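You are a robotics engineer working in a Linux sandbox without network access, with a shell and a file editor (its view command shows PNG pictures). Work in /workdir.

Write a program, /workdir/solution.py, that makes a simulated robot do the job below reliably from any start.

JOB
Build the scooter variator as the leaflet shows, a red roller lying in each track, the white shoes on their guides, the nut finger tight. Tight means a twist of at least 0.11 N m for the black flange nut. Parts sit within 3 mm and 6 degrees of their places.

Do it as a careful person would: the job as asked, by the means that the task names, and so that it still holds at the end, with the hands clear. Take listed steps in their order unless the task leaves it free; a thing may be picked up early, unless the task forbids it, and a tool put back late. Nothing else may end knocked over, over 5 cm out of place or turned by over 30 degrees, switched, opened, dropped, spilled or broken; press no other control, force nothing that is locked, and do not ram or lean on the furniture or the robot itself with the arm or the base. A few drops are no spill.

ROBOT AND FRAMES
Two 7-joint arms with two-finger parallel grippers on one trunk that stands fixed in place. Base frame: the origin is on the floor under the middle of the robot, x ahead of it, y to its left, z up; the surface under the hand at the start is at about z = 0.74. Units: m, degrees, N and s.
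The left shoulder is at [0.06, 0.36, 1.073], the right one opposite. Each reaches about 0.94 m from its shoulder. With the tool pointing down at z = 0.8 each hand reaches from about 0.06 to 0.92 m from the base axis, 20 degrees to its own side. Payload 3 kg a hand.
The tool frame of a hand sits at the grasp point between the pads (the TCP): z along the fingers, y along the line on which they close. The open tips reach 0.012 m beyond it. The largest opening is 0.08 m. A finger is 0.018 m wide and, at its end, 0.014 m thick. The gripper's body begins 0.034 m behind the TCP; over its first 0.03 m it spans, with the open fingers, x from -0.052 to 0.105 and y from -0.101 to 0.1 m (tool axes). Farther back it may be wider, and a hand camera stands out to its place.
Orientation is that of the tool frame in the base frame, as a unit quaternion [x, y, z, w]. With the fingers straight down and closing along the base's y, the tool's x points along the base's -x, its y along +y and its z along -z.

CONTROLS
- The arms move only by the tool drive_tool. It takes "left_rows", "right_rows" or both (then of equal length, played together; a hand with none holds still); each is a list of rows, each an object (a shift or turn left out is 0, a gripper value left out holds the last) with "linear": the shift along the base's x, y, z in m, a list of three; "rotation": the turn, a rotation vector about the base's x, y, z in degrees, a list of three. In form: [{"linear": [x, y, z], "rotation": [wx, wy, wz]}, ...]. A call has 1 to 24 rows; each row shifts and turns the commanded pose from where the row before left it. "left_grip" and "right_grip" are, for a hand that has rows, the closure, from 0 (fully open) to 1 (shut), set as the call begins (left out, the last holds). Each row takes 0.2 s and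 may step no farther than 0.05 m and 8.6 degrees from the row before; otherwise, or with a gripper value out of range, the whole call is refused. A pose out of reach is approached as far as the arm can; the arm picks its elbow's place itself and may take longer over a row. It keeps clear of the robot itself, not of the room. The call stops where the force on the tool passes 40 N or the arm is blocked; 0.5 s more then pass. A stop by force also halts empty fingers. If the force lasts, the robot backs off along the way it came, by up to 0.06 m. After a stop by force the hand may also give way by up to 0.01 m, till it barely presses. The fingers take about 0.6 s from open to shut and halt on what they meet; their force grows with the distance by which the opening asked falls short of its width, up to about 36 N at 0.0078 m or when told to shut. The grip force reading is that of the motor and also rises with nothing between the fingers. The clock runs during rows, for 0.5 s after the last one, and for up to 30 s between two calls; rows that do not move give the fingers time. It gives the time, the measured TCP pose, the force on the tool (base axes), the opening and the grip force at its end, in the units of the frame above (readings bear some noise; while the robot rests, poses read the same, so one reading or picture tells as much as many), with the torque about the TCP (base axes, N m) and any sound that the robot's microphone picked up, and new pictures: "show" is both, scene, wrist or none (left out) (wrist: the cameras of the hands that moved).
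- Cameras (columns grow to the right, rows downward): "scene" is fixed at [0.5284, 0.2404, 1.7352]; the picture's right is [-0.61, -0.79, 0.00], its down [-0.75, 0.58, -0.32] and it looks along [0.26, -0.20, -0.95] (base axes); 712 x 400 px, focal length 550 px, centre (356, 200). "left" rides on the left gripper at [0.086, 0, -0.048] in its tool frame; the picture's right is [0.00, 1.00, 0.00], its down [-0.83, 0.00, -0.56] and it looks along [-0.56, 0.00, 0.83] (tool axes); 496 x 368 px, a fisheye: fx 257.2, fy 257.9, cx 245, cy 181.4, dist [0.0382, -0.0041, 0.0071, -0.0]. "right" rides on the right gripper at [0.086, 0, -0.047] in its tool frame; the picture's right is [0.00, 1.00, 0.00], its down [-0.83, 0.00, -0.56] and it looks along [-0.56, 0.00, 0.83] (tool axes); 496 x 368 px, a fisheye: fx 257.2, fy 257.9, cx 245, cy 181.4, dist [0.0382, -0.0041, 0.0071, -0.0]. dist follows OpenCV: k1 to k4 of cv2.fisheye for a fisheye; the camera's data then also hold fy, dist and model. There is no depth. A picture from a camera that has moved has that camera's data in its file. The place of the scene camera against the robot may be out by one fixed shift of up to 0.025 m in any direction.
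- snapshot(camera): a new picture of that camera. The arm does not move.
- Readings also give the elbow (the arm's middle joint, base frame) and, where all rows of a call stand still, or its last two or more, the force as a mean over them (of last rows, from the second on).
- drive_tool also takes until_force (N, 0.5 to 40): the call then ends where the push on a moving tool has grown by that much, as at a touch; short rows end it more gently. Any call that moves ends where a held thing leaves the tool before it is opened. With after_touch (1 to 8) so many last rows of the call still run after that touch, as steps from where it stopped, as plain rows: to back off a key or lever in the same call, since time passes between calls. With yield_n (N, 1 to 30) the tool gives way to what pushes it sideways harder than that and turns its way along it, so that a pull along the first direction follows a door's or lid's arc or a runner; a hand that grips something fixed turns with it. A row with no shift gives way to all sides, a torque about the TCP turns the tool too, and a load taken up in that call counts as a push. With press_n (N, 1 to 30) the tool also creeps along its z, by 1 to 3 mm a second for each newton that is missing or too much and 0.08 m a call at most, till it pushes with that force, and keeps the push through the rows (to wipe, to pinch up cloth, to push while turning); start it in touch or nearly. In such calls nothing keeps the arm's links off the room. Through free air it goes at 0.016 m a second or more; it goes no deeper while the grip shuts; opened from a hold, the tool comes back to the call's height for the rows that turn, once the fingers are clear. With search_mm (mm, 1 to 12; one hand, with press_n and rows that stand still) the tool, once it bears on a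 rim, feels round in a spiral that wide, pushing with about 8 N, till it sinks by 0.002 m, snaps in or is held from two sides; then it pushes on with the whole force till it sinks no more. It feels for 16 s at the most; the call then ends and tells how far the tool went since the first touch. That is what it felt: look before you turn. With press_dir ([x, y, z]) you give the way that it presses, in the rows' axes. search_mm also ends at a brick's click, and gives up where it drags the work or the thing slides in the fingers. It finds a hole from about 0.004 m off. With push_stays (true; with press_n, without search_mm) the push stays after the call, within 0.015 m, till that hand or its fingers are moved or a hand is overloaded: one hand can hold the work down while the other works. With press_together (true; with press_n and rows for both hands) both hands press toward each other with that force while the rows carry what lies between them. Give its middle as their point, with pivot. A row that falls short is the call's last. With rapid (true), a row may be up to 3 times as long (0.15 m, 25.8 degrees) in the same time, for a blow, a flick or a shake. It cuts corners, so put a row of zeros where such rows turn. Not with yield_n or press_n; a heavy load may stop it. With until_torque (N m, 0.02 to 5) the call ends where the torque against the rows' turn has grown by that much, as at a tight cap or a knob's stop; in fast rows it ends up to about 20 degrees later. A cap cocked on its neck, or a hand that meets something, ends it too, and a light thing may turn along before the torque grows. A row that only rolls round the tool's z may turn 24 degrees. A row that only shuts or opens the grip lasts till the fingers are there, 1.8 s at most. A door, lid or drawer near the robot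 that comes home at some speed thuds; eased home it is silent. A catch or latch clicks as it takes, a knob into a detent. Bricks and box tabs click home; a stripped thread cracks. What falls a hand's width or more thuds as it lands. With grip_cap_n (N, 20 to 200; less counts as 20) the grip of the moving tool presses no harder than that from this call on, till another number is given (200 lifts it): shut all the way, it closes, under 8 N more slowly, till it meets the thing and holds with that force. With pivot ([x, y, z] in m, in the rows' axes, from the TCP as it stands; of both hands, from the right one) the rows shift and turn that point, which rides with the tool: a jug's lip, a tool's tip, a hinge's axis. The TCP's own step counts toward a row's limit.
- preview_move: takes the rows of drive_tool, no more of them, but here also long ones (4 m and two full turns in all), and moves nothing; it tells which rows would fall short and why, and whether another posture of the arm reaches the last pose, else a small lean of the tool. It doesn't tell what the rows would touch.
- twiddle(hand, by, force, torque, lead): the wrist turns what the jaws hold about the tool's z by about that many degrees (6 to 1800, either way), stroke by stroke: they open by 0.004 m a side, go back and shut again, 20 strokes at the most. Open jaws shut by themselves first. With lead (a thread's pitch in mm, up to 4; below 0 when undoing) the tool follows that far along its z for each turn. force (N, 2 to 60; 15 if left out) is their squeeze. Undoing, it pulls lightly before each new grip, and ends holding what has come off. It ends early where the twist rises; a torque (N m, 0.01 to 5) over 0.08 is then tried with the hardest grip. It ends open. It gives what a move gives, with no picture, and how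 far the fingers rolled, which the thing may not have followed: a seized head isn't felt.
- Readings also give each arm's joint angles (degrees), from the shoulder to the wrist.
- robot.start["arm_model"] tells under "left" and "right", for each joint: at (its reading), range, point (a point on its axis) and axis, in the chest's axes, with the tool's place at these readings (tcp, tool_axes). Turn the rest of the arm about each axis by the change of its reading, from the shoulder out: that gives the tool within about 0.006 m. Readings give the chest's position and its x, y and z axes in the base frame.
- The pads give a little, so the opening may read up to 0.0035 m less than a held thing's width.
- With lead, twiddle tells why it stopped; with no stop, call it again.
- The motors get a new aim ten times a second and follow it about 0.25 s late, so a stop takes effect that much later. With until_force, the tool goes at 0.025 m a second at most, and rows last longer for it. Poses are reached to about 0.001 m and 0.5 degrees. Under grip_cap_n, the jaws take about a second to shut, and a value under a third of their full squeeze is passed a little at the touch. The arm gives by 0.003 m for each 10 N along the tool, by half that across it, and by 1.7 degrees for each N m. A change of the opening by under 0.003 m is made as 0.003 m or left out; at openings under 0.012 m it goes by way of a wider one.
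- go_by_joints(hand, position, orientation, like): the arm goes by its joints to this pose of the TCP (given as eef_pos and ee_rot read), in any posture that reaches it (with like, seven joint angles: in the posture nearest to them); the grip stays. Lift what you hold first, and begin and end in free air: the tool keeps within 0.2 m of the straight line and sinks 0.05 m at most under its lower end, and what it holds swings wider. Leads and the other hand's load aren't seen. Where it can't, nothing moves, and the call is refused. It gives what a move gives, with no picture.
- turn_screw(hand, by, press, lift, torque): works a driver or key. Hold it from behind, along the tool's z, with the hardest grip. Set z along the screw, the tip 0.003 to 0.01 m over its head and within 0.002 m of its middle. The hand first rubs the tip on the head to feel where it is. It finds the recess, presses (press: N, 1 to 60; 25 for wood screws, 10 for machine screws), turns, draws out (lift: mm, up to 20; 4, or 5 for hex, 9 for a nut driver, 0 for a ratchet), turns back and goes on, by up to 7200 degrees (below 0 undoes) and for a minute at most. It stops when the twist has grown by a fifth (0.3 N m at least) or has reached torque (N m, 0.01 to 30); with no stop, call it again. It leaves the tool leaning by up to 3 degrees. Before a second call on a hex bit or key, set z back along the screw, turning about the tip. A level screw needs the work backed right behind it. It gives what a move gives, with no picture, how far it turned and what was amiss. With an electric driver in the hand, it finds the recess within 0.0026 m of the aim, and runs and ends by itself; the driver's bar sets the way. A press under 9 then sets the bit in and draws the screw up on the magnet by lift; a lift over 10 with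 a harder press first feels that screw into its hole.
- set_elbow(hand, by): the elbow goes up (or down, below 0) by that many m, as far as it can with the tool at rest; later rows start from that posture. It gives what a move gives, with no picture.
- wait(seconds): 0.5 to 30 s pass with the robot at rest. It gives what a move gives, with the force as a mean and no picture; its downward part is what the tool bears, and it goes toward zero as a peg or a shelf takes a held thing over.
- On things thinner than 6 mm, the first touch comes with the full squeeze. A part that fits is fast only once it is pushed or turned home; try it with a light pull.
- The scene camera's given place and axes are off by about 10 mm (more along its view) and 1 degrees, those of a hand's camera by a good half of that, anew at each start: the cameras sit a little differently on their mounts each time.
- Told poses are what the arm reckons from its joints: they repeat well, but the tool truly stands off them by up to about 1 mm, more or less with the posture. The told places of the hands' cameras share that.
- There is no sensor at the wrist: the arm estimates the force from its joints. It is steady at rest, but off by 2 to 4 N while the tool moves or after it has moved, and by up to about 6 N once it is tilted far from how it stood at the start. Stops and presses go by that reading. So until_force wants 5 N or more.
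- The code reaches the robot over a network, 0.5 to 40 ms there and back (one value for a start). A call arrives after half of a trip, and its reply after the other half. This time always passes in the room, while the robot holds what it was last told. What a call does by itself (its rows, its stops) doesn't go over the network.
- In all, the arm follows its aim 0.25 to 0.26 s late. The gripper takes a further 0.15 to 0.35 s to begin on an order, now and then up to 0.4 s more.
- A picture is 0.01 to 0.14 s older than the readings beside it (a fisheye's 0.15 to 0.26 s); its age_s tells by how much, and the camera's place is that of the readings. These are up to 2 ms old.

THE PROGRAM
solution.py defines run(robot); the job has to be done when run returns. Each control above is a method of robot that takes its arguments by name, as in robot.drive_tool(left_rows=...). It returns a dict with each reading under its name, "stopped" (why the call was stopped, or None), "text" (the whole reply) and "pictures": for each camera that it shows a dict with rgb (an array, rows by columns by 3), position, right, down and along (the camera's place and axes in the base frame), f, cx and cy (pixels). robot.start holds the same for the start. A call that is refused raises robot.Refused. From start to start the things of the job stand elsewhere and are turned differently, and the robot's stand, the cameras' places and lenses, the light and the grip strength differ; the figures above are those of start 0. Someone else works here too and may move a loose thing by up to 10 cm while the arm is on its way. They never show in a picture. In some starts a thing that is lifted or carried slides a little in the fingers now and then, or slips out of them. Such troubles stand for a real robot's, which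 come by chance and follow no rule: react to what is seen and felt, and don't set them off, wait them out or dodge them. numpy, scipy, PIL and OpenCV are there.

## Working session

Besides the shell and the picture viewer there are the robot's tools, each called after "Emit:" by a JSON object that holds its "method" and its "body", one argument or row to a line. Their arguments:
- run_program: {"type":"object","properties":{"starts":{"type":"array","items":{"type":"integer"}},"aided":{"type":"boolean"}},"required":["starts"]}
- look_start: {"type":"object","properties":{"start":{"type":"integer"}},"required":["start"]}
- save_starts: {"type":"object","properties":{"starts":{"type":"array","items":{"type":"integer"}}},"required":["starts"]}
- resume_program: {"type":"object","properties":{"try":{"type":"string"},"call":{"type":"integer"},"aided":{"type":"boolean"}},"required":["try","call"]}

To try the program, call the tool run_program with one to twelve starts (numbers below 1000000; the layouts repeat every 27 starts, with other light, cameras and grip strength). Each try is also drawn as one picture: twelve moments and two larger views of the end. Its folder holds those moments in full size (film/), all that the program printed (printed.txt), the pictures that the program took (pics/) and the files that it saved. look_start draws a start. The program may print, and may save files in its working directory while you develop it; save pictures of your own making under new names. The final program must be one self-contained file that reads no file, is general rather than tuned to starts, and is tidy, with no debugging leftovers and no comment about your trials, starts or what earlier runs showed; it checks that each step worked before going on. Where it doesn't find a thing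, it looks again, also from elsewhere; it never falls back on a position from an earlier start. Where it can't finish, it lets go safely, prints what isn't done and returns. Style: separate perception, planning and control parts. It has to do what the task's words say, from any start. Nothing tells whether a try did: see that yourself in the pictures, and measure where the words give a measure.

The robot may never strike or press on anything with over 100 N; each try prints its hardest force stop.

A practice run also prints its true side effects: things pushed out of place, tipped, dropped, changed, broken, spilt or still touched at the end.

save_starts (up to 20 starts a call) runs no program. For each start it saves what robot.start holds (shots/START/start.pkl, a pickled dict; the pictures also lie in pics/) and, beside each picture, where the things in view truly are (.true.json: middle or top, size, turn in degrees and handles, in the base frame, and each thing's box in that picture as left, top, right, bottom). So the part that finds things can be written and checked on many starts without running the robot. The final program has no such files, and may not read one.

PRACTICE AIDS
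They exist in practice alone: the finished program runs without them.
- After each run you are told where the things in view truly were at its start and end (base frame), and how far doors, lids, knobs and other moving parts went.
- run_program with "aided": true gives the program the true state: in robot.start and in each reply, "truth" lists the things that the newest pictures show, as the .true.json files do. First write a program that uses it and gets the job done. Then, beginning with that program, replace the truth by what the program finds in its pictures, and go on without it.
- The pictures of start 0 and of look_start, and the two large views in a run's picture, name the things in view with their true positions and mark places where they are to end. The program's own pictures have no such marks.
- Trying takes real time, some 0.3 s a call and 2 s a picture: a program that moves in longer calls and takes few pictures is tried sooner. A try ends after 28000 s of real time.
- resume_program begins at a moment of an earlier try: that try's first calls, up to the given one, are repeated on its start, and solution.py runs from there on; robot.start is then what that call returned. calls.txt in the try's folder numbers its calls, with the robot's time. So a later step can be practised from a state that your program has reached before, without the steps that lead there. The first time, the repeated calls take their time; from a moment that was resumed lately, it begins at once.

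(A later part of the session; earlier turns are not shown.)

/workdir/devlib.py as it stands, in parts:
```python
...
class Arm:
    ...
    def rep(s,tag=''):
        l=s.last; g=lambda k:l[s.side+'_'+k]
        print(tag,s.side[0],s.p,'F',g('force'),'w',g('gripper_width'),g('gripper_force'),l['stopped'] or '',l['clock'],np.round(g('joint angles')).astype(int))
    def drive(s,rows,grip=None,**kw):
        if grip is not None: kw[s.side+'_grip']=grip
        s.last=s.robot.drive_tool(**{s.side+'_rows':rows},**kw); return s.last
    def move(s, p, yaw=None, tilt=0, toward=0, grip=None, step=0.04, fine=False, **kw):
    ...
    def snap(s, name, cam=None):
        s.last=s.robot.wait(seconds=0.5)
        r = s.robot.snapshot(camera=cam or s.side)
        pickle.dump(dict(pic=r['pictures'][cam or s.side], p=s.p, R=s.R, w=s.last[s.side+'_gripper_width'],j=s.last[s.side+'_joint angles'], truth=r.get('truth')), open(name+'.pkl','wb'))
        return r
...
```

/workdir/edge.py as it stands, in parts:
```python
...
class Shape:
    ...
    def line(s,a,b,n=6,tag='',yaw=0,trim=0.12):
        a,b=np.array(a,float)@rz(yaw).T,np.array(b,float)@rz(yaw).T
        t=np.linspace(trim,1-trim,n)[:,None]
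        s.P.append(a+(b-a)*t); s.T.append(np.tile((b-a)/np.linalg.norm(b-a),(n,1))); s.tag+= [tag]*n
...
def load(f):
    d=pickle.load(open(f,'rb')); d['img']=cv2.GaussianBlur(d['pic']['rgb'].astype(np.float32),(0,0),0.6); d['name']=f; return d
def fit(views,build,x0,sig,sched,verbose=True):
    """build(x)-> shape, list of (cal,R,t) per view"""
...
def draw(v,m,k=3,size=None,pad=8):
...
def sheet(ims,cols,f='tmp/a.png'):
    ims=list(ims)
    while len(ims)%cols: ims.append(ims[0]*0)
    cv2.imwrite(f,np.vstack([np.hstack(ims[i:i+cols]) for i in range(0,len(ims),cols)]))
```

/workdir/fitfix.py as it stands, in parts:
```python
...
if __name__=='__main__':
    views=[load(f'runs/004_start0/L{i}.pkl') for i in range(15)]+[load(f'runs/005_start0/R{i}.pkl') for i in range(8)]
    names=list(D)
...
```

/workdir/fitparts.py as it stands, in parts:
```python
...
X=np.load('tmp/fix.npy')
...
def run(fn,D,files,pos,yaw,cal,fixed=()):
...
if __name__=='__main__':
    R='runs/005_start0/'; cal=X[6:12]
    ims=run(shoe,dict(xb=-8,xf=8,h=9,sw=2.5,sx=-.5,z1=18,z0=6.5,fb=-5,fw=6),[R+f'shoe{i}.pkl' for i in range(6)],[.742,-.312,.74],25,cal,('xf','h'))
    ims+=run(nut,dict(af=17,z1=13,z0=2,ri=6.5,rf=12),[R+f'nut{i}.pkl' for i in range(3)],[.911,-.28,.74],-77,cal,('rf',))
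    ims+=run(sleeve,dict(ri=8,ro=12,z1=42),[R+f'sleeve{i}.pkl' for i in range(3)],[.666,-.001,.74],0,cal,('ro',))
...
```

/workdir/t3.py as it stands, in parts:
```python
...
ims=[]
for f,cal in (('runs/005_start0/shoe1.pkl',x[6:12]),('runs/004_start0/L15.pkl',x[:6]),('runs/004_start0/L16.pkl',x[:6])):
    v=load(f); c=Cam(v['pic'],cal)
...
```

View /workdir/tmp/a.png

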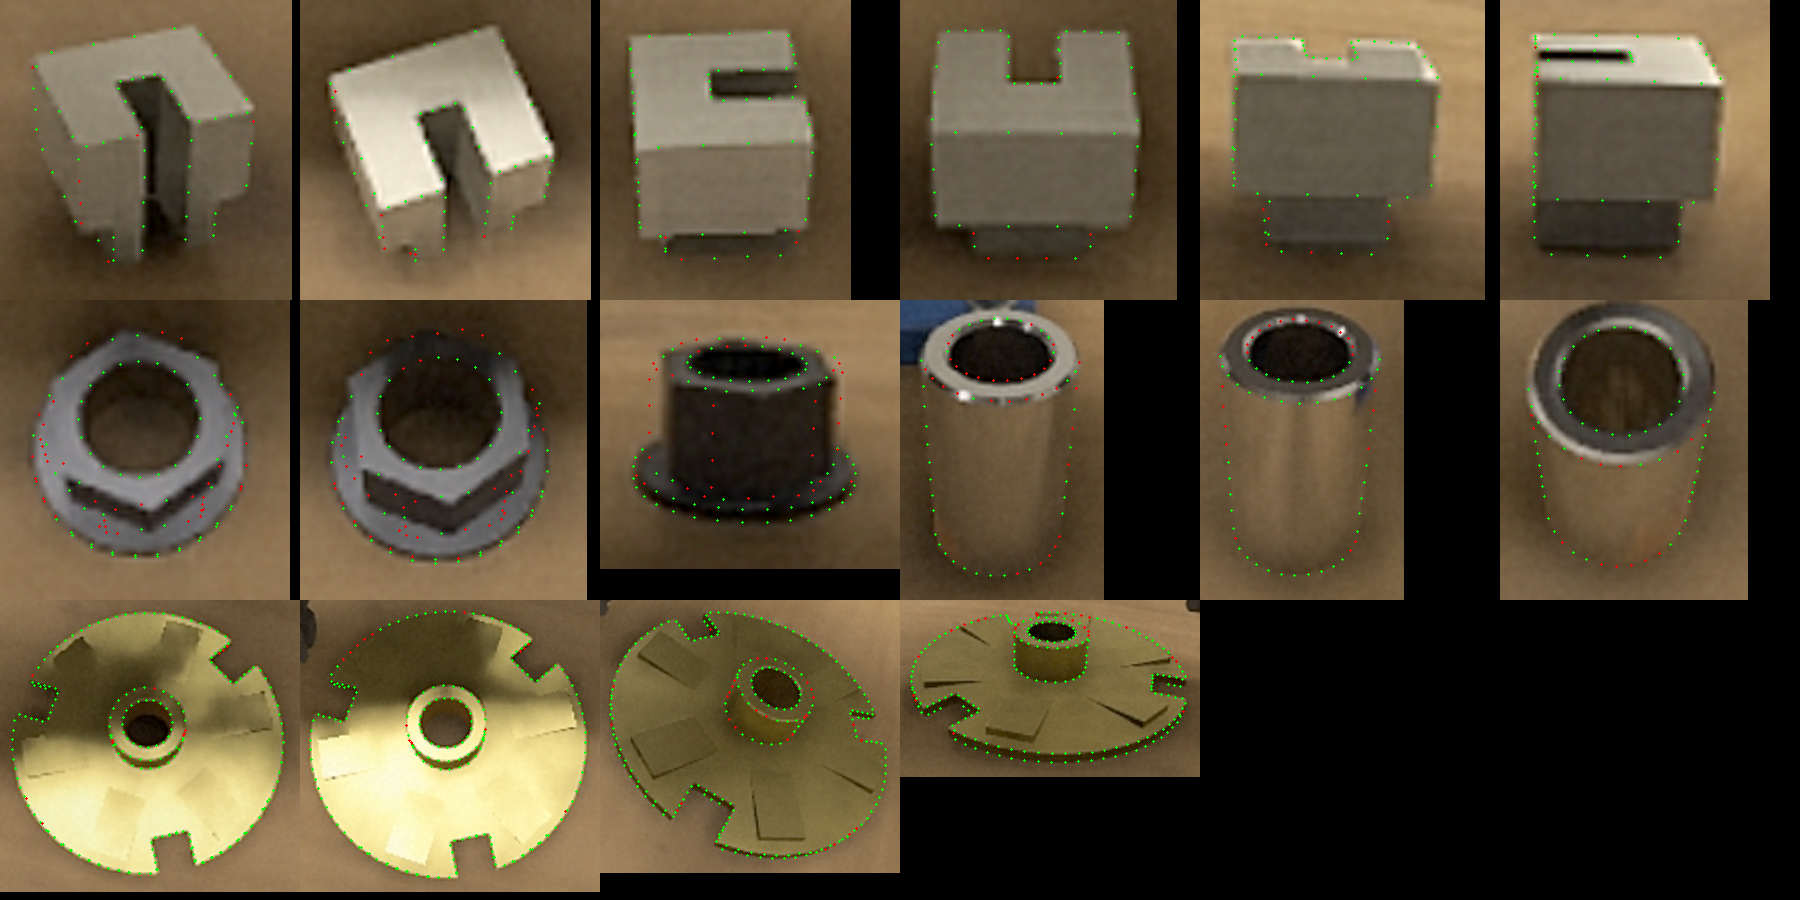

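```bash
cd /workdir; cat > t4.py <<'EOF'
from fitparts import *
from fitfix import fixture
R='runs/005_start0/'; cal=X[6:12]
ims=run(nut,dict(af=16,z1=13,z0=2,ri=6.2,rf=12),[R+f'nut{i}.pkl' for i in range(3)],[.911,-.28,.74],-47,cal,('rf',))
def pads(d,w):
    s=Shape(); h=w*500; a=d['a']
    for sg in(-1,1):
        y=lambda k:sg*(h+(d[k] if isinstance(k,str) else k))
        s.line((a,y(1.5),d['zt']),(a,y('yt'),d['zt']),6,'tip')
        s.line((a,y('yt'),d['zt']),(a,y('yb'),d['zb']),10,'pad')
        s.line((d['a2'],y('yc'),d['zb']),(-d['a2'],y('yc'),d['zb']),6,'back')
        s.line((-a,y(1.5),d['zf']),(-a,y('yb'),d['zf']),6,'far')
        s.line((a,y('ot'),d['zt']),(a,y('ob'),d['zb']),8,'out')
    return s
D=dict(a=8.75,a2=8.75,zt=12.2,zb=-5.5,zf=-5.5,yt=10,yb=11.5,yc=11.3,ot=14.5,ob=16)
names=list(D)
views=[load(f'runs/004_start0/L{i}.pkl') for i in (0,2,4,8,11,15,16,17)]+[load(R+f) for f in('R0.pkl','R3.pkl','shoe1.pkl','nut1.pkl','shoe2.pkl')]
for v in views: v['nof']=1
import edge
# one fit per opening shares the dimensions: stack all openings in a shape picked by view
class Multi:
    def __init__(s,d): s.sh=[pads(d,v['w']) for v in views]; s.i=-1
    def edges(s,eye): s.i+=1; return s.sh[s.i].edges(eye)
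    def hidden(s,P,eye): return np.zeros(len(P),bool)
def build(x): return Multi(dict(zip(names,x[12:]))),[(x[:6] if '/L' in v['name'] else x[6:12],v['R'],v['p']) for v in views]
x0=np.r_[X[:12],list(D.values())]; cs=[.001]*3+[.002]*3
sig=np.r_[cs,cs,0,0,0,1,1,1,1,1,1,1]
x,sd,M=fit(views,build,x0,sig,[(6,None),(4,None),(3,None),(2,None),(2,None),(1.5,None)])
for o in(0,6): print(X[o:o+3]*1e3,np.degrees(X[o+3:o+6]),'->',x[o:o+3]*1e3,np.degrees(x[o+3:o+6]))
print({a:round(float(b),2) for a,b in zip(names,x[12:])})
sheet(ims,3,'tmp/b.png')
a=[draw(views[i],M[i],size=900)[:230] for i in(2,5,6,10)]
b=cv2.imread('tmp/b.png'); cv2.imwrite('tmp/a.png',np.vstack([b]+a))
EOF
python3 t4.py
```

```text
fit 305 median|r| 0.214 {'fl': (64, 0.65), 'hole': (60, 0.13), 'low': (28, 0.27), 'side': (40, 0.26), 'sole': (41, 0.18), 'top': (72, 0.13)}
{'af': 16.9, 'z1': 12.89, 'z0': 1.59, 'ri': 6.21, 'rf': 12.0} [ 911.13 -279.82  739.95] -47.29137463438024
fit 936 median|r| 0.409 {'back': (156, 0.36), 'far': (156, 0.27), 'out': (208, 0.45), 'pad': (260, 0.45), 'tip': (156, 0.5)}
[-2.1  -2.81 -1.34] [-0.19  0.1   0.1 ] -> [-1.64 -4.74 -0.94] [-0.15  0.07  0.03]
[ 0.53 -3.39 -2.85] [-0.3   0.28 -1.03] -> [ 0.01 -4.29 -3.7 ] [-0.3   0.29 -0.95]
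{'a': 8.75, 'a2': 8.75, 'zt': 12.2, 'zb': -4.53, 'zf': -3.67, 'yt': 9.82, 'yb': 10.34, 'yc': 8.22, 'ot': 14.71, 'ob': 15.2}
```

View /workdir/tmp/a.png

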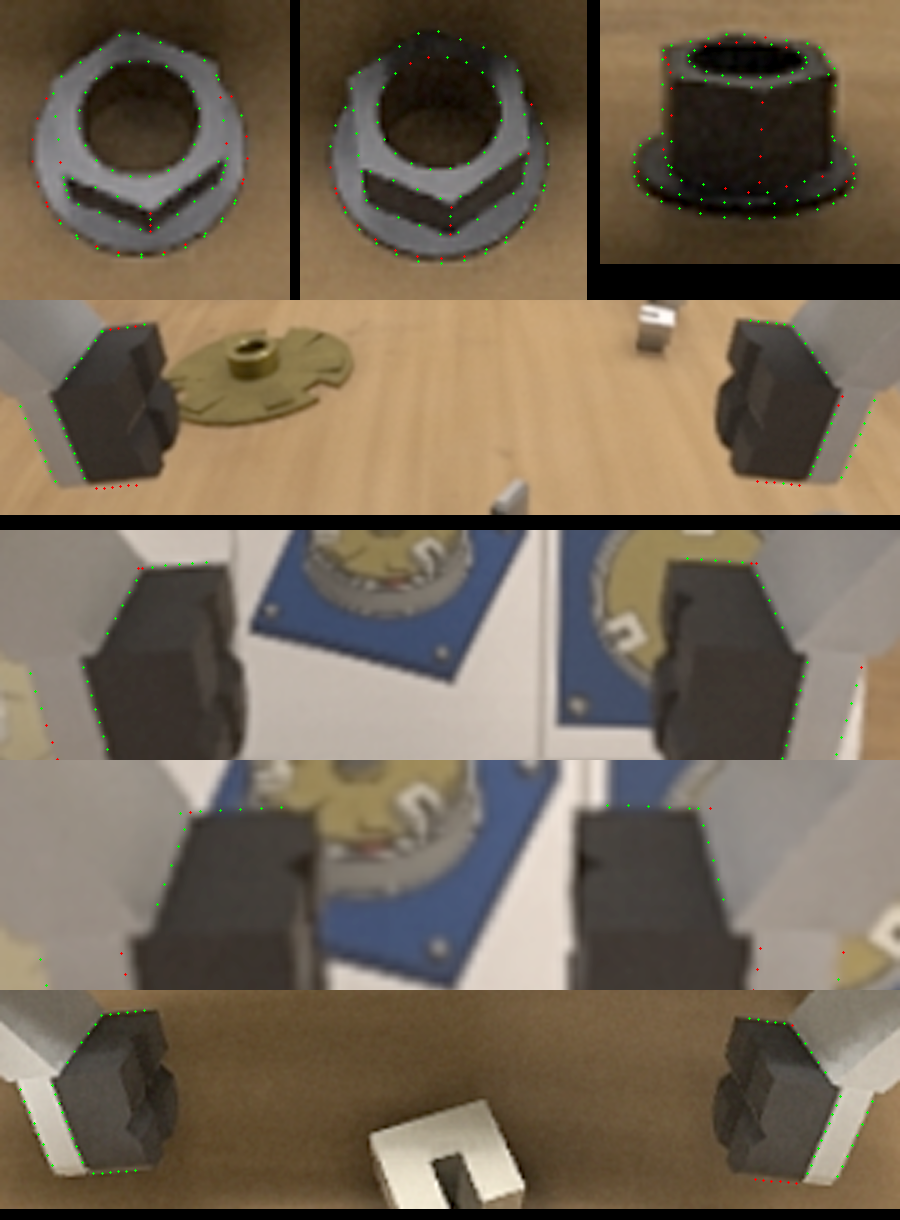

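```bash
cd /workdir; cat > solution.py <<'EOF'
import sys; sys.path.insert(0,'/workdir')
from devlib import *
def run(robot):
    L, R = Arm(robot,'left'), Arm(robot,'right')
    R.move([0.5,-0.4,1.02],0)
    L.move([0.7,0.1,0.95],0)
    for i,(p,y,t,tw,g) in enumerate([([0.775,0.062,0.86],80,0,0,0),([0.775,0.062,0.86],-10,0,0,0.4),([0.775,0.062,0.86],-100,0,0,0),([0.775,0.062,0.86],-190,0,0,0.75),([0.765,0.068,0.86],-200,30,-20,0.4)]):
        L.move(p,y,t,tw,grip=g); L.snap('L%d'%i)
    L.move([0.72,0.32,0.91],-180,30,0,grip=0); L.snap('SL0')
    L.move([0.62,0.2,0.91],-180,20,0); L.snap('SL1')
    L.move([0.66,0.18,0.80],-90,grip=1)
    L.move([0.66,0.18,0.758],-90); L.snap('Ltouch')
    L.last=robot.wait(seconds=0.5); L.rep('TOUCH0')
    L.drive([{'linear':[0,0,-0.0006]}]*20,until_force=8); L.rep('TOUCH1')
    for k in range(3):
        L.last=robot.wait(seconds=0.5); L.rep('TOUCH2')
        L.drive([{'linear':[0,0,0.0012]}])
    L.move([0.66,0.18,0.85],-90,grip=0)
    L.move([0.5,0.42,1.0],0)
    R.move([0.66,-0.2,0.95],180,25,0); R.snap('SR0')
    R.move([0.75,-0.25,0.89],180,30,0); R.snap('SR1')
    R.move([0.72,-0.08,0.89],200,30,20); R.snap('SR2')
    for i,(p,y,t,g) in enumerate([([0.77,0.055,0.86],210,30,0),([0.76,0.05,0.87],160,17,0.4),([0.75,0.04,0.88],100,15,0.75),([0.75,0.04,0.88],10,13,0)]):
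        R.move(p,y,t,30,grip=g); R.snap('R%d'%i)
    R.move([0.6,-0.2,1.0],0)
EOF
```

```text
(no output)
```

Emit:
{"method": "run_program", "body": {
  "starts": [1,2,4,6,10,12],
  "aided": true
}}

```text
start 1: the program ran to its end; ended at 75 s after 60 calls; force stops 0; side effects: none; picture: runs/006_start1/film.png
truly, at the start (base frame, m): pulley sleeve middle [0.767, -0.12, 0.761], turned -127.0 degrees; ramp plate middle [0.901, -0.122, 0.747], turned -83.0 degrees; red roller weight middle [0.759, 0.351, 0.757], turned 90.0 degrees; red roller weight middle [0.755, 0.33, 0.757], turned -90.0 degrees; red roller weight middle [0.763, 0.304, 0.757], turned -90.0 degrees; red roller weight middle [0.851, 0.38, 0.757], turned -90.0 degrees; red roller weight middle [0.855, 0.33, 0.757], turned -90.0 degrees; red roller weight middle [0.855, 0.28, 0.757], turned -90.0 degrees; white guide shoe middle [0.691, -0.11, 0.749], turned 5.0 degrees; white guide shoe middle [0.72, -0.23, 0.749], turned 28.0 degrees; white guide shoe middle [0.653, -0.206, 0.749], turned 24.0 degrees; black flange nut middle [0.793, -0.207, 0.746], turned -92.0 degrees
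truly, at the end (base frame, m): pulley sleeve middle [0.767, -0.12, 0.761], turned -127.0 degrees; ramp plate middle [0.901, -0.122, 0.747], turned -83.0 degrees; red roller weight middle [0.759, 0.351, 0.757], turned 90.0 degrees; red roller weight middle [0.755, 0.33, 0.757], turned -90.0 degrees; red roller weight middle [0.763, 0.304, 0.757], turned -90.0 degrees; red roller weight middle [0.851, 0.38, 0.757], turned -90.0 degrees; red roller weight middle [0.855, 0.33, 0.757], turned -90.0 degrees; red roller weight middle [0.855, 0.28, 0.757], turned -90.0 degrees; white guide shoe middle [0.691, -0.11, 0.749], turned 5.0 degrees; white guide shoe middle [0.72, -0.23, 0.749], turned 28.0 degrees; white guide shoe middle [0.653, -0.206, 0.749], turned 24.0 degrees; black flange nut middle [0.793, -0.207, 0.746], turned -92.0 degrees; black damper rubber middle [0.685, -0.492, 0.754], turned -90.0 degrees; black damper rubber middle [0.81, -0.492, 0.754], turned -90.0 degrees
41 l [0.7648 0.0686 0.8605] F [0.8, -1.2, 1.0] w 0.0483 0.0  22.7 [  -4   49   28   93  -56   18 -140]
mv err [ 0.  -0.7  0.4] 0.27 l [0.72   0.3193 0.9104] F [0.9, -2.1, -0.7] w 0.08 0.1  25.6 [ -24   28   24  118  -54   10 -135]
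mv err [-0.3  0.1  0.2] 0.62 l [0.6197 0.2001 0.9102] F [-0.6, -0.8, 1.9] w 0.08 0.0  28.0 [ -19   18   32  131  -45   19 -128]
mv err [ 0.   0.3 -1. ] 0.44 l [0.66   0.1803 0.799 ] F [0.7, -1.0, 2.1] w 0.0 29.6  32.3 [ -3  39  20 109 -20  36 -60]
mv err [-0.7 -0.3  0.3] 0.30 l [0.6593 0.1797 0.7583] F [-1.6, -1.7, 2.0] w 0.0 29.4  33.2 [  0  44  17 107 -22  33 -59]
TOUCH0 l [0.6594 0.1802 0.7581] F [-1.2, -1.1, 1.7] w 0.0 29.5  35.2 [  0  44  17 107 -22  33 -59]
TOUCH1 l [0.6597 0.1804 0.7534] F [0.5, -1.8, 1.5] w 0.0 28.8 stopped in row 15 (left hand): the force on the tool changed by as much as was asked; the commanded pose now lies on the row's line, as far along as the tool got 38.8 [  0  44  17 107 -23  32 -59]
TOUCH2 l [0.6598 0.1803 0.7534] F [0.3, -1.8, 1.9] w 0.0 29.0  39.8 [  0  44  17 107 -23  32 -58]
TOUCH2 l [0.6598 0.1803 0.7545] F [0.4, -1.8, 1.3] w 0.0 29.5  41.6 [  0  44  17 107 -23  32 -59]
TOUCH2 l [0.6598 0.1803 0.7553] F [0.6, -1.7, 0.9] w 0.0 29.3  43.3 [  0  44  17 107 -23  32 -59]
mv err [-0.2  0.3  0.2] 0.50 l [0.6598 0.1803 0.8502] F [0.5, -1.9, 1.9] w 0.08 0.1  45.3 [ -4  33  22 110 -18  40 -62]
mv err [0.1 0.1 0.1] 0.28 l [0.5001 0.4201 1.0001] F [1.9, 0.8, -0.3] w 0.08 0.0  48.2 [-18 -12  10 144   3  48 -10]
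mv err [ 0.9  0.2 -0.7] 0.24 r [ 0.6609 -0.1998  0.9493] F [-0.3, -0.4, 0.9] w 0.08 0.0  54.4 [  16   15   -2  127  -22   15 -146]
mv err [0.1 0.8 0.3] 0.23 r [ 0.7501 -0.2492  0.8903] F [-1.4, -0.6, 0.8] w 0.08 0.0  56.5 [  10   32   -2  113  -23    6 -150]
mv err [ 0.1 -0.3  0.1] 0.35 r [ 0.7201 -0.0803  0.8901] F [0.3, -1.5, 1.7] w 0.08 0.1  59.1 [  15   34    6  109  -26    8 -156]
mv err [-0.2  0.4  0.6] 0.49 r [0.7698 0.0554 0.8606] F [-0.1, 0.2, -0.1] w 0.08 0.1  61.4 [  20   55   12   78  -23   19 -166]
mv err [ 0.2  1.  -0.3] 0.14 r [0.7602 0.051  0.8697] F [-0.6, 1.5, -0.4] w 0.048 0.1  64.5 [  26   54    7   70   -8   39 -125]
mv err [-0.2 -0.3  0.8] 0.20 r [0.7498 0.0397 0.8808] F [-1.2, -0.4, -1.0] w 0.02 0.2  67.7 [ 33  51  -4  74   5  40 -72]
mv err [ 0.  -1.4 -0.9] 0.28 r [0.75   0.0386 0.8791] F [0.5, 0.1, -1.4] w 0.08 0.1  71.6 [ 44  54 -20  72  22  45  10]
mv err [-0.3  1.1  0.4] 0.20 r [ 0.5997 -0.1989  1.0004] F [-0.3, 0.8, 0.2] w 0.08 0.2  74.7 [ 51   8 -35 121   6  52  12]

start 2: the program ran to its end; ended at 79 s after 60 calls; force stops 0; side effects: none; picture: runs/006_start2/film.png
truly, at the start (base frame, m): pulley sleeve middle [0.683, -0.128, 0.761], turned -104.0 degrees; ramp plate middle [0.828, -0.126, 0.747], turned -90.0 degrees; red roller weight middle [0.755, 0.38, 0.757], turned -90.0 degrees; red roller weight middle [0.755, 0.33, 0.757], turned -90.0 degrees; red roller weight middle [0.754, 0.28, 0.757], turned -90.0 degrees; red roller weight middle [0.855, 0.38, 0.757], turned -90.0 degrees; red roller weight middle [0.857, 0.33, 0.757], turned -90.0 degrees; red roller weight middle [0.857, 0.287, 0.757], turned -87.0 degrees; white guide shoe middle [0.711, -0.201, 0.749], turned 17.0 degrees;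 white guide shoe middle [0.745, -0.123, 0.749], turned -2.0 degrees; white guide shoe middle [0.769, -0.292, 0.749], turned 3.0 degrees; black flange nut middle [0.712, -0.263, 0.746], turned -102.0 degrees; black damper rubber middle [0.685, -0.492, 0.754], turned -90.0 degrees
truly, at the end (base frame, m): pulley sleeve middle [0.683, -0.128, 0.761], turned -104.0 degrees; ramp plate middle [0.828, -0.126, 0.747], turned -90.0 degrees; red roller weight middle [0.755, 0.38, 0.757], turned -90.0 degrees; red roller weight middle [0.755, 0.33, 0.757], turned -90.0 degrees; red roller weight middle [0.754, 0.28, 0.757], turned -90.0 degrees; red roller weight middle [0.855, 0.38, 0.757], turned -90.0 degrees; red roller weight middle [0.857, 0.33, 0.757], turned -90.0 degrees; red roller weight middle [0.857, 0.287, 0.757], turned -87.0 degrees; white guide shoe middle [0.711, -0.201, 0.749], turned 17.0 degrees; white guide shoe middle [0.745, -0.123, 0.749], turned -2.0 degrees; white guide shoe middle [0.769, -0.292, 0.749], turned 3.0 degrees; black flange nut middle [0.712, -0.263, 0.746], turned -102.0 degrees; black damper rubber middle [0.685, -0.492, 0.754], turned -90.0 degrees; black damper rubber middle [0.81, -0.492, 0.754], turned -90.0 degrees
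.0681 0.8602] F [0.1, 0.8, 0.4] w 0.0478 0.0  21.9 [  -4   50   29   92  -57   19 -140]
mv err [ 0.  -1.1 -0.1] 0.23 l [0.72   0.3189 0.9099] F [0.3, 0.0, -0.5] w 0.0798 0.0  25.6 [ -24   28   24  118  -55   10 -134]
mv err [ 0.2  2.1 -0.1] 0.35 l [0.6202 0.2021 0.9099] F [-0.4, 0.6, 0.3] w 0.0798 0.1  28.7 [ -21   18   34  131  -44   20 -129]
mv err [-0.5 -0.8 -1.2] 0.37 l [0.6595 0.1792 0.7988] F [-0.5, 0.8, 0.2] w 0.0 23.0  33.0 [ -3  39  20 108 -21  36 -60]
mv err [-0.8  0.2  0.6] 0.49 l [0.6592 0.1802 0.7586] F [-1.7, -0.2, 1.3] w 0.0 23.6  34.0 [ -1  44  18 107 -23  32 -58]
TOUCH0 l [0.6594 0.1806 0.758 ] F [-1.2, 0.6, -1.0] w 0.0 23.2  36.0 [ -1  44  18 107 -23  32 -58]
TOUCH1 l [0.6599 0.1805 0.7522] F [-0.4, -0.8, 1.8] w 0.0 23.2 stopped in row 17 (left hand): the force on the tool changed by as much as was asked; the commanded pose now lies on the row's line, as far along as the tool got 39.8 [ -1  44  17 107 -24  32 -58]
TOUCH2 l [0.6599 0.1806 0.7522] F [-0.5, -0.7, 1.7] w 0.0 23.2  40.9 [ -1  44  17 107 -24  32 -58]
TOUCH2 l [0.6599 0.1806 0.7532] F [-0.4, -0.4, 0.3] w 0.0 23.5  42.6 [ -1  44  17 107 -24  32 -58]
TOUCH2 l [0.66   0.1807 0.7542] F [-1.2, 0.2, 0.6] w 0.0 23.3  44.3 [ -1  44  17 107 -24  32 -58]
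mv err [ 0.  -1.4  0.1] 0.32 l [0.66   0.1786 0.8501] F [1.0, 1.1, 0.5] w 0.0801 0.1  46.8 [ -4  33  22 110 -18  41 -61]
mv err [0.3 0.8 0. ] 0.28 l [0.5003 0.4208 1.    ] F [-0.7, 1.4, -0.7] w 0.0801 0.1  49.8 [-18 -12  10 144   3  49 -10]
mv err [ 0.4 -0.1  0.5] 0.17 r [ 0.6604 -0.2001  0.9505] F [0.5, 3.9, -0.8] w 0.0801 0.0  56.7 [  16   14   -2  127  -22   15 -146]
mv err [0.3 0.6 1.3] 0.15 r [ 0.7503 -0.2494  0.8913] F [0.2, 3.9, -1.7] w 0.0801 0.1  59.6 [  12   32   -4  113  -20    6 -152]
mv err [ 1.2 -1.  -0.4] 0.15 r [ 0.7212 -0.081   0.8896] F [-0.1, 3.3, -0.7] w 0.0801 0.1  62.9 [  16   35    5  109  -22    7 -159]
mv err [-0.5  0.1  0.1] 0.16 r [0.7695 0.0551 0.8601] F [1.1, 1.5, -1.3] w 0.0801 0.0  65.4 [  20   55   13   78  -23   19 -166]
mv err [-0.4  1.2  0.9] 0.27 r [0.7596 0.0512 0.8709] F [0.0, 5.7, -1.6] w 0.0481 0.0  68.5 [  27   54    5   70   -7   39 -126]
mv err [0.3 0.4 0. ] 0.46 r [0.7503 0.0404 0.88  ] F [0.7, 4.0, -3.4] w 0.02 0.1  71.6 [ 34  51  -6  74   7  40 -73]
mv err [ 0.4 -0.5 -0.1] 0.32 r [0.7504 0.0395 0.8799] F [2.0, 2.5, -1.6] w 0.0801 0.0  75.7 [ 45  54 -22  70  23  46   9]
mv err [-0.1  0.8 -0.3] 0.38 r [ 0.5999 -0.1992  0.9997] F [-0.7, 3.3, -4.2] w 0.0801 0.0  78.8 [ 50   8 -34 121   6  52  12]

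start 4: the program ran to its end; ended at 80 s after 60 calls; force stops 0; side effects: none; picture: runs/006_start4/film.png
truly, at the start (base frame, m): pulley sleeve middle [0.616, 0.034, 0.761], turned -83.0 degrees; ramp plate middle [0.869, -0.152, 0.747], turned -75.0 degrees; red roller weight middle [0.755, 0.38, 0.757], turned -90.0 degrees; red roller weight middle [0.755, 0.33, 0.757], turned -90.0 degrees; red roller weight middle [0.755, 0.28, 0.757], turned -90.0 degrees; red roller weight middle [0.855, 0.38, 0.757], turned -90.0 degrees; red roller weight middle [0.855, 0.33, 0.757], turned -90.0 degrees; red roller weight middle [0.856, 0.28, 0.757], turned -90.0 degrees; white guide shoe middle [0.74, -0.063, 0.749], turned 2.0 degrees; white guide shoe middle [0.656, -0.118, 0.749], turned 26.0 degrees; white guide shoe middle [0.625, -0.274, 0.749], turned 10.0 degrees; black flange nut middle [0.762, -0.312, 0.746], turned -68.0 degrees
truly, at the end (base frame, m): pulley sleeve middle [0.616, 0.034, 0.761], turned -83.0 degrees; ramp plate middle [0.869, -0.152, 0.747], turned -75.0 degrees; red roller weight middle [0.755, 0.38, 0.757], turned -90.0 degrees; red roller weight middle [0.755, 0.33, 0.757], turned -90.0 degrees; red roller weight middle [0.755, 0.28, 0.757], turned -90.0 degrees; red roller weight middle [0.855, 0.38, 0.757], turned -90.0 degrees; red roller weight middle [0.855, 0.33, 0.757], turned -90.0 degrees; red roller weight middle [0.856, 0.28, 0.757], turned -90.0 degrees; white guide shoe middle [0.74, -0.063, 0.749], turned 2.0 degrees; white guide shoe middle [0.656, -0.118, 0.749], turned 26.0 degrees; white guide shoe middle [0.625, -0.274, 0.749], turned 10.0 degrees; black flange nut middle [0.762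, -0.312, 0.746], turned -68.0 degrees; black damper rubber middle [0.685, -0.492, 0.754], turned -90.0 degrees; black damper rubber middle [0.81, -0.492, 0.754], turned -90.0 degrees
] F [2.5, -0.2, 1.9] w 0.0484 0.0  22.1 [  -4   50   29   93  -58   19 -139]
mv err [-0.5 -0.3 -0.6] 0.19 l [0.7195 0.3197 0.9094] F [2.3, 0.7, -1.7] w 0.0801 0.0  25.1 [ -25   28   24  118  -55   10 -133]
mv err [ 0.6  0.4 -0.1] 0.20 l [0.6206 0.2004 0.9099] F [1.9, -0.6, -1.5] w 0.0801 0.0  28.3 [ -21   18   34  130  -45   19 -129]
mv err [-0.7 -1.2  0.5] 0.28 l [0.6593 0.1788 0.8005] F [2.2, -1.2, -0.2] w 0.0 25.7  33.4 [ -3  39  20 109 -22  36 -60]
mv err [ 0.8 -0.1  0.8] 0.30 l [0.6608 0.1799 0.7588] F [2.4, -2.3, 0.6] w 0.0 25.7  34.4 [ -2  44  18 107 -23  33 -59]
TOUCH0 l [0.6601 0.1804 0.7585] F [3.1, -1.6, 0.7] w 0.0 25.3  36.4 [ -2  44  18 107 -23  33 -59]
TOUCH1 l [0.6602 0.18   0.7525] F [1.4, 0.5, 1.7] w 0.0 26.2 stopped in row 14 (left hand): the force on the tool changed by as much as was asked; the commanded pose now lies on the row's line, as far along as the tool got 39.9 [ -1  45  18 106 -24  32 -58]
TOUCH2 l [0.6603 0.1802 0.7525] F [1.4, 0.5, 1.7] w 0.0 26.1  40.9 [ -2  45  18 106 -24  32 -58]
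TOUCH2 l [0.6603 0.18   0.7531] F [0.9, 0.1, 0.5] w 0.0 25.9  42.6 [ -2  45  18 107 -24  32 -58]
TOUCH2 l [0.6601 0.18   0.7544] F [-0.6, -0.6, 0.3] w 0.0 25.4  44.4 [ -2  44  18 107 -23  32 -58]
mv err [ 0.1  0.5 -0.7] 0.26 l [0.6601 0.1805 0.8493] F [1.7, -0.1, 1.2] w 0.0796 0.0  46.3 [ -5  33  22 110 -19  41 -61]
mv err [-0.4  0.5  0.9] 0.38 l [0.4996 0.4205 1.0009] F [1.6, -1.8, 0.8] w 0.0796 0.1  49.2 [-19 -13  11 144   4  49 -10]
mv err [ 1.3 -0.5  0. ] 0.13 r [ 0.6613 -0.2005  0.95  ] F [-2.2, -1.6, 0.8] w 0.0801 0.0  55.5 [  15   15   -1  127  -22   15 -146]
mv err [-0.2  1.5  0. ] 0.23 r [ 0.7498 -0.2485  0.89  ] F [-2.6, -1.3, 0.8] w 0.0801 0.1  58.4 [  10   32   -3  113  -24    6 -149]
mv err [ 0.  -0.8  0. ] 0.15 r [ 0.72   -0.0808  0.89  ] F [-0.8, -0.6, -0.4] w 0.0801 0.0  61.8 [  14   34    7  109  -26    8 -156]
mv err [-0.2  0.3  0.2] 0.12 r [0.7698 0.0553 0.8602] F [-0.7, -2.2, -0.6] w 0.0801 0.2  64.9 [  20   55   13   78  -23   19 -165]
mv err [0.1 1.5 1. ] 0.25 r [0.7601 0.0515 0.871 ] F [-1.6, -0.8, -1.3] w 0.0481 0.0  68.1 [  25   54    7   70   -9   39 -125]
mv err [-0.7 -0.3 -0.5] 0.29 r [0.7493 0.0397 0.8795] F [-0.6, -2.5, -0.6] w 0.02 0.0  71.3 [ 33  51  -4  74   4  40 -72]
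mv err [ 0.4 -0.2  0.7] 0.21 r [0.7504 0.0398 0.8807] F [-2.5, -1.5, 0.2] w 0.0801 0.1  76.1 [ 44  54 -20  71  22  46  10]
mv err [ 0.4  0.4 -1.7] 0.36 r [ 0.6004 -0.1996  0.9983] F [-1.6, -1.6, 1.5] w 0.0801 0.0  80.0 [ 50   9 -34 121   6  52  13]

start 6: the program ran to its end; ended at 78 s after 60 calls; force stops 0; side effects: none; picture: runs/006_start6/film.png
truly, at the start (base frame, m): pulley sleeve middle [0.702, -0.082, 0.761], turned -79.0 degrees; ramp plate middle [0.852, -0.157, 0.747], turned -79.0 degrees; red roller weight middle [0.755, 0.38, 0.757], turned -90.0 degrees; red roller weight middle [0.755, 0.33, 0.757], turned -90.0 degrees; red roller weight middle [0.755, 0.28, 0.757], turned -90.0 degrees; red roller weight middle [0.855, 0.38, 0.757], turned -90.0 degrees; red roller weight middle [0.855, 0.33, 0.757], turned -90.0 degrees; red roller weight middle [0.849, 0.28, 0.757], turned -90.0 degrees; white guide shoe middle [0.63, -0.117, 0.749], turned -34.0 degrees; white guide shoe middle [0.794, -0.247, 0.749], turned -22.0 degrees; white guide shoe middle [0.707, -0.269, 0.749], turned -17.0 degrees; black flange nut middle [0.878, -0.264, 0.746], turned -64.0 degrees
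truly, at the end (base frame, m): pulley sleeve middle [0.702, -0.082, 0.761], turned -79.0 degrees; ramp plate middle [0.852, -0.157, 0.747], turned -79.0 degrees; red roller weight middle [0.755, 0.38, 0.757], turned -90.0 degrees; red roller weight middle [0.755, 0.33, 0.757], turned -90.0 degrees; red roller weight middle [0.755, 0.28, 0.757], turned -90.0 degrees; red roller weight middle [0.855, 0.38, 0.757], turned -90.0 degrees; red roller weight middle [0.855, 0.33, 0.757], turned -90.0 degrees; red roller weight middle [0.849, 0.28, 0.757], turned -90.0 degrees; white guide shoe middle [0.63, -0.117, 0.749], turned -34.0 degrees; white guide shoe middle [0.794, -0.247, 0.749], turned -22.0 degrees; white guide shoe middle [0.707, -0.269, 0.749], turned -17.0 degrees; black flange nut middle [0.878, -0.264, 0.746], turned -64.0 degrees; black damper rubber middle [0.685, -0.492, 0.754], turned -90.0 degrees; black damper rubber middle [0.81, -0.492, 0.754], turned -90.0 degrees
8602] F [-0.6, -0.3, -2.1] w 0.0476 0.0  22.7 [  -3   49   27   93  -55   18 -141]
mv err [-0.8 -0.2 -0.8] 0.53 l [0.7192 0.3198 0.9092] F [-0.1, 0.5, -1.9] w 0.0796 0.0  25.7 [ -22   28   22  119  -54    8 -134]
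mv err [-0.3 -0.6  0.5] 0.47 l [0.6197 0.1994 0.9105] F [-0.5, -0.5, 0.1] w 0.0796 0.1  28.1 [ -19   18   32  131  -43   19 -130]
mv err [0.  0.2 0.2] 0.36 l [0.66   0.1802 0.8002] F [-0.1, -0.8, -0.3] w 0.0 29.2  32.5 [ -2  38  19 108 -19  37 -61]
mv err [ 0.5 -0.1 -0.1] 0.30 l [0.6605 0.1799 0.7579] F [-2.1, -0.9, -1.0] w 0.0 29.7  33.4 [  0  44  16 107 -22  32 -59]
TOUCH0 l [0.6604 0.1804 0.7579] F [-1.8, -0.7, -1.2] w 0.0 29.5  35.4 [  0  44  16 107 -22  32 -59]
TOUCH1 l [0.6605 0.18   0.7524] F [-1.6, -0.1, -0.7] w 0.0 29.4 stopped in row 15 (left hand): the force on the tool changed by as much as was asked; the commanded pose now lies on the row's line, as far along as the tool got 39.0 [  0  44  16 107 -22  32 -59]
TOUCH2 l [0.6606 0.18   0.7524] F [-1.5, -0.3, -0.8] w 0.0 29.3  40.0 [  0  44  16 107 -22  32 -59]
TOUCH2 l [0.6606 0.1799 0.7534] F [-1.1, -0.5, -1.0] w 0.0 29.2  41.8 [  0  44  16 107 -22  32 -59]
TOUCH2 l [0.6607 0.18   0.7542] F [-1.1, -1.0, -1.8] w 0.0 29.3  43.5 [  0  44  16 107 -22  32 -59]
mv err [-0.7  0.4 -0.5] 0.23 l [0.6593 0.1804 0.8495] F [-0.2, 1.0, -0.3] w 0.0798 0.1  45.4 [ -3  33  21 110 -17  41 -62]
mv err [-0.1  0.  -0.1] 0.49 l [0.4999 0.42   0.9999] F [-0.5, -1.0, -0.6] w 0.0798 0.1  48.3 [-17 -13   9 144   3  48 -10]
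mv err [-1.1  0.4 -0.9] 0.31 r [ 0.6589 -0.1996  0.9491] F [0.9, -1.5, -2.4] w 0.08 0.1  54.6 [  16   14   -2  128  -21   14 -147]
mv err [-0.5  1.3  0.1] 0.17 r [ 0.7495 -0.2487  0.8901] F [1.4, -0.6, -3.5] w 0.08 0.1  57.5 [  12   32   -4  113  -20    5 -152]
mv err [ 0.7 -2.2  0.6] 0.37 r [ 0.7207 -0.0822  0.8906] F [1.3, 0.2, -2.7] w 0.08 0.0  60.9 [  16   34    5  109  -23    7 -158]
mv err [-0.1  1.7 -0.2] 0.43 r [0.7699 0.0567 0.8598] F [2.2, -1.6, -2.4] w 0.08 0.0  64.0 [  21   55   12   78  -21   19 -167]
mv err [-0.8 -1.   0.3] 0.46 r [0.7592 0.049  0.8703] F [1.1, 0.6, -1.1] w 0.0481 0.0  67.3 [  26   54    6   71   -7   38 -126]
mv err [0.3 0.4 0.1] 0.54 r [0.7503 0.0404 0.8801] F [1.2, -0.5, -1.4] w 0.02 0.1  70.5 [ 34  51  -5  74   6  40 -73]
mv err [-0.4 -0.4  0. ] 0.31 r [0.7496 0.0396 0.88  ] F [1.0, -0.3, -0.7] w 0.08 0.0  74.7 [ 45  54 -22  71  23  46   9]
mv err [0.  0.3 0.1] 0.36 r [ 0.6    -0.1997  1.0001] F [2.2, 0.5, -1.9] w 0.08 0.0  77.8 [ 50   8 -34 121   6  52  12]

start 10: the program ran to its end; ended at 76 s after 60 calls; force stops 0; side effects: none; picture: runs/006_start10/film.png
truly, at the start (base frame, m): pulley sleeve middle [0.673, 0.036, 0.761], turned -57.0 degrees; ramp plate middle [0.898, -0.089, 0.747], turned -125.0 degrees; red roller weight middle [0.755, 0.38, 0.757], turned -90.0 degrees; red roller weight middle [0.765, 0.354, 0.757], turned -88.0 degrees; red roller weight middle [0.755, 0.28, 0.757], turned -90.0 degrees; red roller weight middle [0.858, 0.38, 0.757], turned -90.0 degrees; red roller weight middle [0.855, 0.33, 0.757], turned -90.0 degrees; red roller weight middle [0.855, 0.28, 0.757], turned -90.0 degrees; white guide shoe middle [0.657, -0.073, 0.749], turned -7.0 degrees; white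 guide shoe middle [0.662, -0.209, 0.749], turned 31.0 degrees; white guide shoe middle [0.673, -0.15, 0.749], turned -29.0 degrees; black flange nut middle [0.716, -0.18, 0.746], turned -107.0 degrees; black damper rubber middle [0.685, -0.492, 0.754], turned -90.0 degrees
truly, at the end (base frame, m): pulley sleeve middle [0.673, 0.036, 0.761], turned -57.0 degrees; ramp plate middle [0.898, -0.089, 0.747], turned -125.0 degrees; red roller weight middle [0.755, 0.38, 0.757], turned -90.0 degrees; red roller weight middle [0.765, 0.354, 0.757], turned -88.0 degrees; red roller weight middle [0.755, 0.28, 0.757], turned -90.0 degrees; red roller weight middle [0.858, 0.38, 0.757], turned -90.0 degrees; red roller weight middle [0.855, 0.33, 0.757], turned -90.0 degrees; red roller weight middle [0.855, 0.28, 0.757], turned -90.0 degrees; white guide shoe middle [0.657, -0.073, 0.749], turned -7.0 degrees; white guide shoe middle [0.662, -0.209, 0.749], turned 31.0 degrees; white guide shoe middle [0.673, -0.15, 0.749], turned -29.0 degrees; black flange nut middle [0.716, -0.18, 0.746], turned -107.0 degrees; black damper rubber middle [0.685, -0.492, 0.754], turned -90.0 degrees; black damper rubber middle [0.81, -0.492, 0.754], turned -90.0 degrees
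0.31 l [0.7647 0.0685 0.8601] F [-0.9, -0.5, 1.2] w 0.0484 0.2  21.4 [  -4   50   29   92  -58   19 -139]
mv err [-0.4 -0.8  0. ] 0.29 l [0.7196 0.3192 0.91  ] F [1.2, 0.1, 2.5] w 0.08 0.2  24.4 [ -25   28   24  118  -55   10 -133]
mv err [-0.3  1.  -0.7] 0.44 l [0.6197 0.201  0.9093] F [1.4, 0.3, 1.8] w 0.08 0.0  26.8 [ -21   18   34  131  -46   19 -128]
mv err [0.7 0.3 0.6] 0.30 l [0.6607 0.1803 0.8006] F [-0.8, 1.0, 2.8] w 0.0 31.3  31.2 [ -3  39  20 108 -21  37 -60]
mv err [ 0.4  0.4 -0.4] 0.34 l [0.6604 0.1804 0.7576] F [-0.5, -0.8, 1.8] w 0.0 31.5  32.1 [ -2  44  18 107 -23  33 -59]
TOUCH0 l [0.6601 0.1807 0.7576] F [-0.6, -0.8, 1.7] w 0.0 30.8  34.2 [ -2  44  18 107 -23  33 -59]
TOUCH1 l [0.66   0.1803 0.752 ] F [0.0, 0.6, 1.5] w 0.0 31.0 stopped in row 16 (left hand): the force on the tool changed by as much as was asked; the commanded pose now lies on the row's line, as far along as the tool got 38.0 [ -1  45  18 106 -23  33 -59]
TOUCH2 l [0.6602 0.1803 0.752 ] F [-0.1, 0.6, 1.6] w 0.0 31.0  39.1 [ -1  45  18 106 -23  33 -59]
TOUCH2 l [0.6601 0.1805 0.753 ] F [-0.7, 0.6, 0.2] w 0.0 30.5  40.8 [ -1  45  18 106 -23  33 -59]
TOUCH2 l [0.6602 0.1804 0.754 ] F [-0.2, 1.3, 0.1] w 0.0 31.1  42.6 [ -1  44  18 106 -23  33 -59]
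mv err [ 0.   0.4 -0.5] 0.53 l [0.66   0.1804 0.8495] F [0.6, 0.4, 0.3] w 0.0796 0.1  44.5 [ -5  33  22 110 -19  40 -61]
mv err [-0.1 -0.2 -0.4] 0.47 l [0.4999 0.4198 0.9996] F [0.0, 0.6, 0.6] w 0.0796 0.1  47.4 [-19 -12  11 144   4  49 -11]
mv err [ 1.4 -0.9 -0.1] 0.35 r [ 0.6614 -0.2009  0.9499] F [-2.8, 1.2, 0.4] w 0.08 0.1  53.7 [  15   15   -2  128  -21   14 -147]
mv err [ 0.2 -0.6  0.4] 0.23 r [ 0.7502 -0.2506  0.8904] F [-0.8, 1.9, -0.6] w 0.08 0.1  56.0 [  11   32   -4  113  -20    5 -153]
mv err [-0.3 -0.3 -0.4] 0.33 r [ 0.7197 -0.0803  0.8896] F [-1.5, 2.1, -0.9] w 0.08 0.0  58.6 [  16   34    5  109  -23    8 -158]
mv err [ 0.1 -0.6  0.3] 0.16 r [0.7701 0.0544 0.8603] F [-2.7, 1.3, -0.9] w 0.08 0.1  61.8 [  20   55   13   78  -24   19 -165]
mv err [ 0.  -0.5 -0.4] 0.30 r [0.76   0.0495 0.8696] F [-0.5, 0.6, -0.4] w 0.048 0.2  65.1 [  27   54    5   71   -7   38 -126]
mv err [-0.8  0.   0.3] 0.33 r [0.7492 0.04   0.8803] F [-0.1, 0.9, -0.3] w 0.02 0.1  68.3 [ 33  51  -4  74   5  40 -72]
mv err [0.8 0.5 0.8] 0.19 r [0.7508 0.0405 0.8808] F [-1.4, 0.4, 1.0] w 0.08 0.0  72.4 [ 45  54 -22  70  24  46   9]
mv err [-0.5 -0.3 -0.6] 0.51 r [ 0.5995 -0.2003  0.9994] F [-0.1, 1.3, -0.6] w 0.08 0.1  75.8 [ 50   8 -35 121   6  52  12]

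start 12: the program ran to its end; ended at 75 s after 60 calls; force stops 0; side effects: none; picture: runs/006_start12/film.png
truly, at the start (base frame, m): pulley sleeve middle [0.703, -0.114, 0.761], turned -114.0 degrees; ramp plate middle [0.893, -0.172, 0.747], turned -75.0 degrees; red roller weight middle [0.755, 0.38, 0.757], turned -90.0 degrees; red roller weight middle [0.757, 0.33, 0.757], turned -90.0 degrees; red roller weight middle [0.755, 0.28, 0.757], turned -90.0 degrees; red roller weight middle [0.855, 0.38, 0.757], turned -90.0 degrees; red roller weight middle [0.855, 0.33, 0.757], turned -90.0 degrees; red roller weight middle [0.855, 0.28, 0.757], turned -90.0 degrees; white guide shoe middle [0.768, -0.071, 0.749], turned 7.0 degrees; white guide shoe middle [0.705, -0.174, 0.749], turned 18.0 degrees; white guide shoe middle [0.845, -0.288, 0.749], turned -13.0 degrees; black flange nut middle [0.806, -0.177, 0.746], turned -85.0 degrees
truly, at the end (base frame, m): pulley sleeve middle [0.703, -0.114, 0.761], turned -114.0 degrees; ramp plate middle [0.893, -0.172, 0.747], turned -75.0 degrees; red roller weight middle [0.755, 0.38, 0.757], turned -90.0 degrees; red roller weight middle [0.757, 0.33, 0.757], turned -90.0 degrees; red roller weight middle [0.755, 0.28, 0.757], turned -90.0 degrees; red roller weight middle [0.855, 0.38, 0.757], turned -90.0 degrees; red roller weight middle [0.855, 0.33, 0.757], turned -90.0 degrees; red roller weight middle [0.855, 0.28, 0.757], turned -90.0 degrees; white guide shoe middle [0.768, -0.071, 0.749], turned 7.0 degrees; white guide shoe middle [0.705, -0.174, 0.749], turned 18.0 degrees; white guide shoe middle [0.845, -0.288, 0.749], turned -13.0 degrees; black flange nut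 middle [0.806, -0.177, 0.746], turned -85.0 degrees; black damper rubber middle [0.685, -0.492, 0.754], turned -90.0 degrees; black damper rubber middle [0.81, -0.492, 0.754], turned -90.0 degrees
654 0.0678 0.8599] F [-0.5, -0.5, -1.2] w 0.0481 0.0  21.8 [  -6   50   30   92  -60   20 -138]
mv err [-0.1  0.3  0. ] 0.61 l [0.7199 0.3203 0.91  ] F [-1.5, -1.0, -2.2] w 0.08 0.1  24.8 [ -26   28   25  118  -58   10 -131]
mv err [-0.4 -0.2  0.4] 0.22 l [0.6196 0.1998 0.9104] F [-0.2, -0.9, 0.4] w 0.08 0.1  27.4 [ -23   19   36  130  -46   20 -129]
mv err [-0.3 -0.5 -0.7] 0.34 l [0.6597 0.1795 0.7993] F [-0.7, -0.1, 0.0] w 0.0 28.6  31.8 [ -4  39  21 108 -23  36 -58]
mv err [0.4 0.  0.2] 0.49 l [0.6604 0.18   0.7582] F [0.2, -2.4, 0.9] w 0.0 28.3  32.7 [ -3  44  19 107 -25  33 -58]
TOUCH0 l [0.6602 0.1799 0.7582] F [0.4, -2.4, 1.0] w 0.0 27.6  34.8 [ -3  44  19 107 -25  33 -58]
TOUCH1 l [0.6606 0.1801 0.7521] F [0.1, -3.0, 0.7] w 0.0 28.3 stopped in row 17 (left hand): the force on the tool changed by as much as was asked; the commanded pose now lies on the row's line, as far along as the tool got 38.6 [ -2  45  19 106 -25  33 -58]
TOUCH2 l [0.6607 0.1801 0.752 ] F [-0.1, -3.0, 0.8] w 0.0 28.4  39.7 [ -2  45  19 106 -25  33 -58]
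TOUCH2 l [0.6606 0.1801 0.7529] F [-0.6, -3.3, 0.7] w 0.0 28.3  41.5 [ -2  45  19 106 -25  33 -58]
TOUCH2 l [0.6605 0.1802 0.7542] F [-0.1, -3.4, 0.7] w 0.0 28.3  43.2 [ -2  45  19 106 -25  33 -58]
mv err [ 0.4 -0.6 -0.4] 0.40 l [0.6604 0.1794 0.8496] F [-0.9, -1.7, -1.8] w 0.0792 0.1  45.1 [ -6  33  24 109 -20  41 -60]
mv err [-1.  -0.9  0.3] 0.28 l [0.499  0.4191 1.0003] F [-0.8, -1.8, 0.1] w 0.0792 0.1  48.1 [-20 -13  12 144   4  48 -10]
mv err [ 1.1 -0.5 -0.1] 0.17 r [ 0.6611 -0.2005  0.9499] F [-0.8, 0.0, 0.2] w 0.08 0.1  54.4 [  15   15   -2  127  -22   15 -146]
mv err [0.2 0.5 0.5] 0.54 r [ 0.7502 -0.2495  0.8905] F [-1.5, 1.8, 0.0] w 0.08 0.0  56.6 [  10   32   -3  113  -20    6 -153]
mv err [-0.6 -0.4 -0.5] 0.43 r [ 0.7194 -0.0804  0.8895] F [0.1, -0.2, 0.9] w 0.08 0.0  59.2 [  15   35    6  109  -25    8 -157]
mv err [0.  0.7 0. ] 0.32 r [0.77   0.0557 0.86  ] F [-0.1, -0.4, -1.5] w 0.08 0.1  61.8 [  20   55   12   78  -23   19 -166]
mv err [-0.3  0.1 -0.3] 0.37 r [0.7597 0.0501 0.8697] F [-0.5, -0.1, -0.9] w 0.0481 0.1  65.0 [  26   54    7   71   -8   38 -125]
mv err [ 0.4 -0.1  0.8] 0.22 r [0.7504 0.0399 0.8808] F [-0.5, 0.9, -0.4] w 0.02 0.1  68.2 [ 33  51  -4  74   5  40 -72]
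mv err [ 0.5  0.6 -0.2] 0.28 r [0.7505 0.0406 0.8798] F [1.2, 0.3, 0.1] w 0.08 0.0  72.2 [ 44  54 -21  71  22  46  10]
mv err [-0.9 -0.9  0.4] 0.38 r [ 0.5991 -0.2009  1.0004] F [0.9, -0.2, -1.4] w 0.08 0.1  75.5 [ 50   8 -35 121   6  52  12]
```

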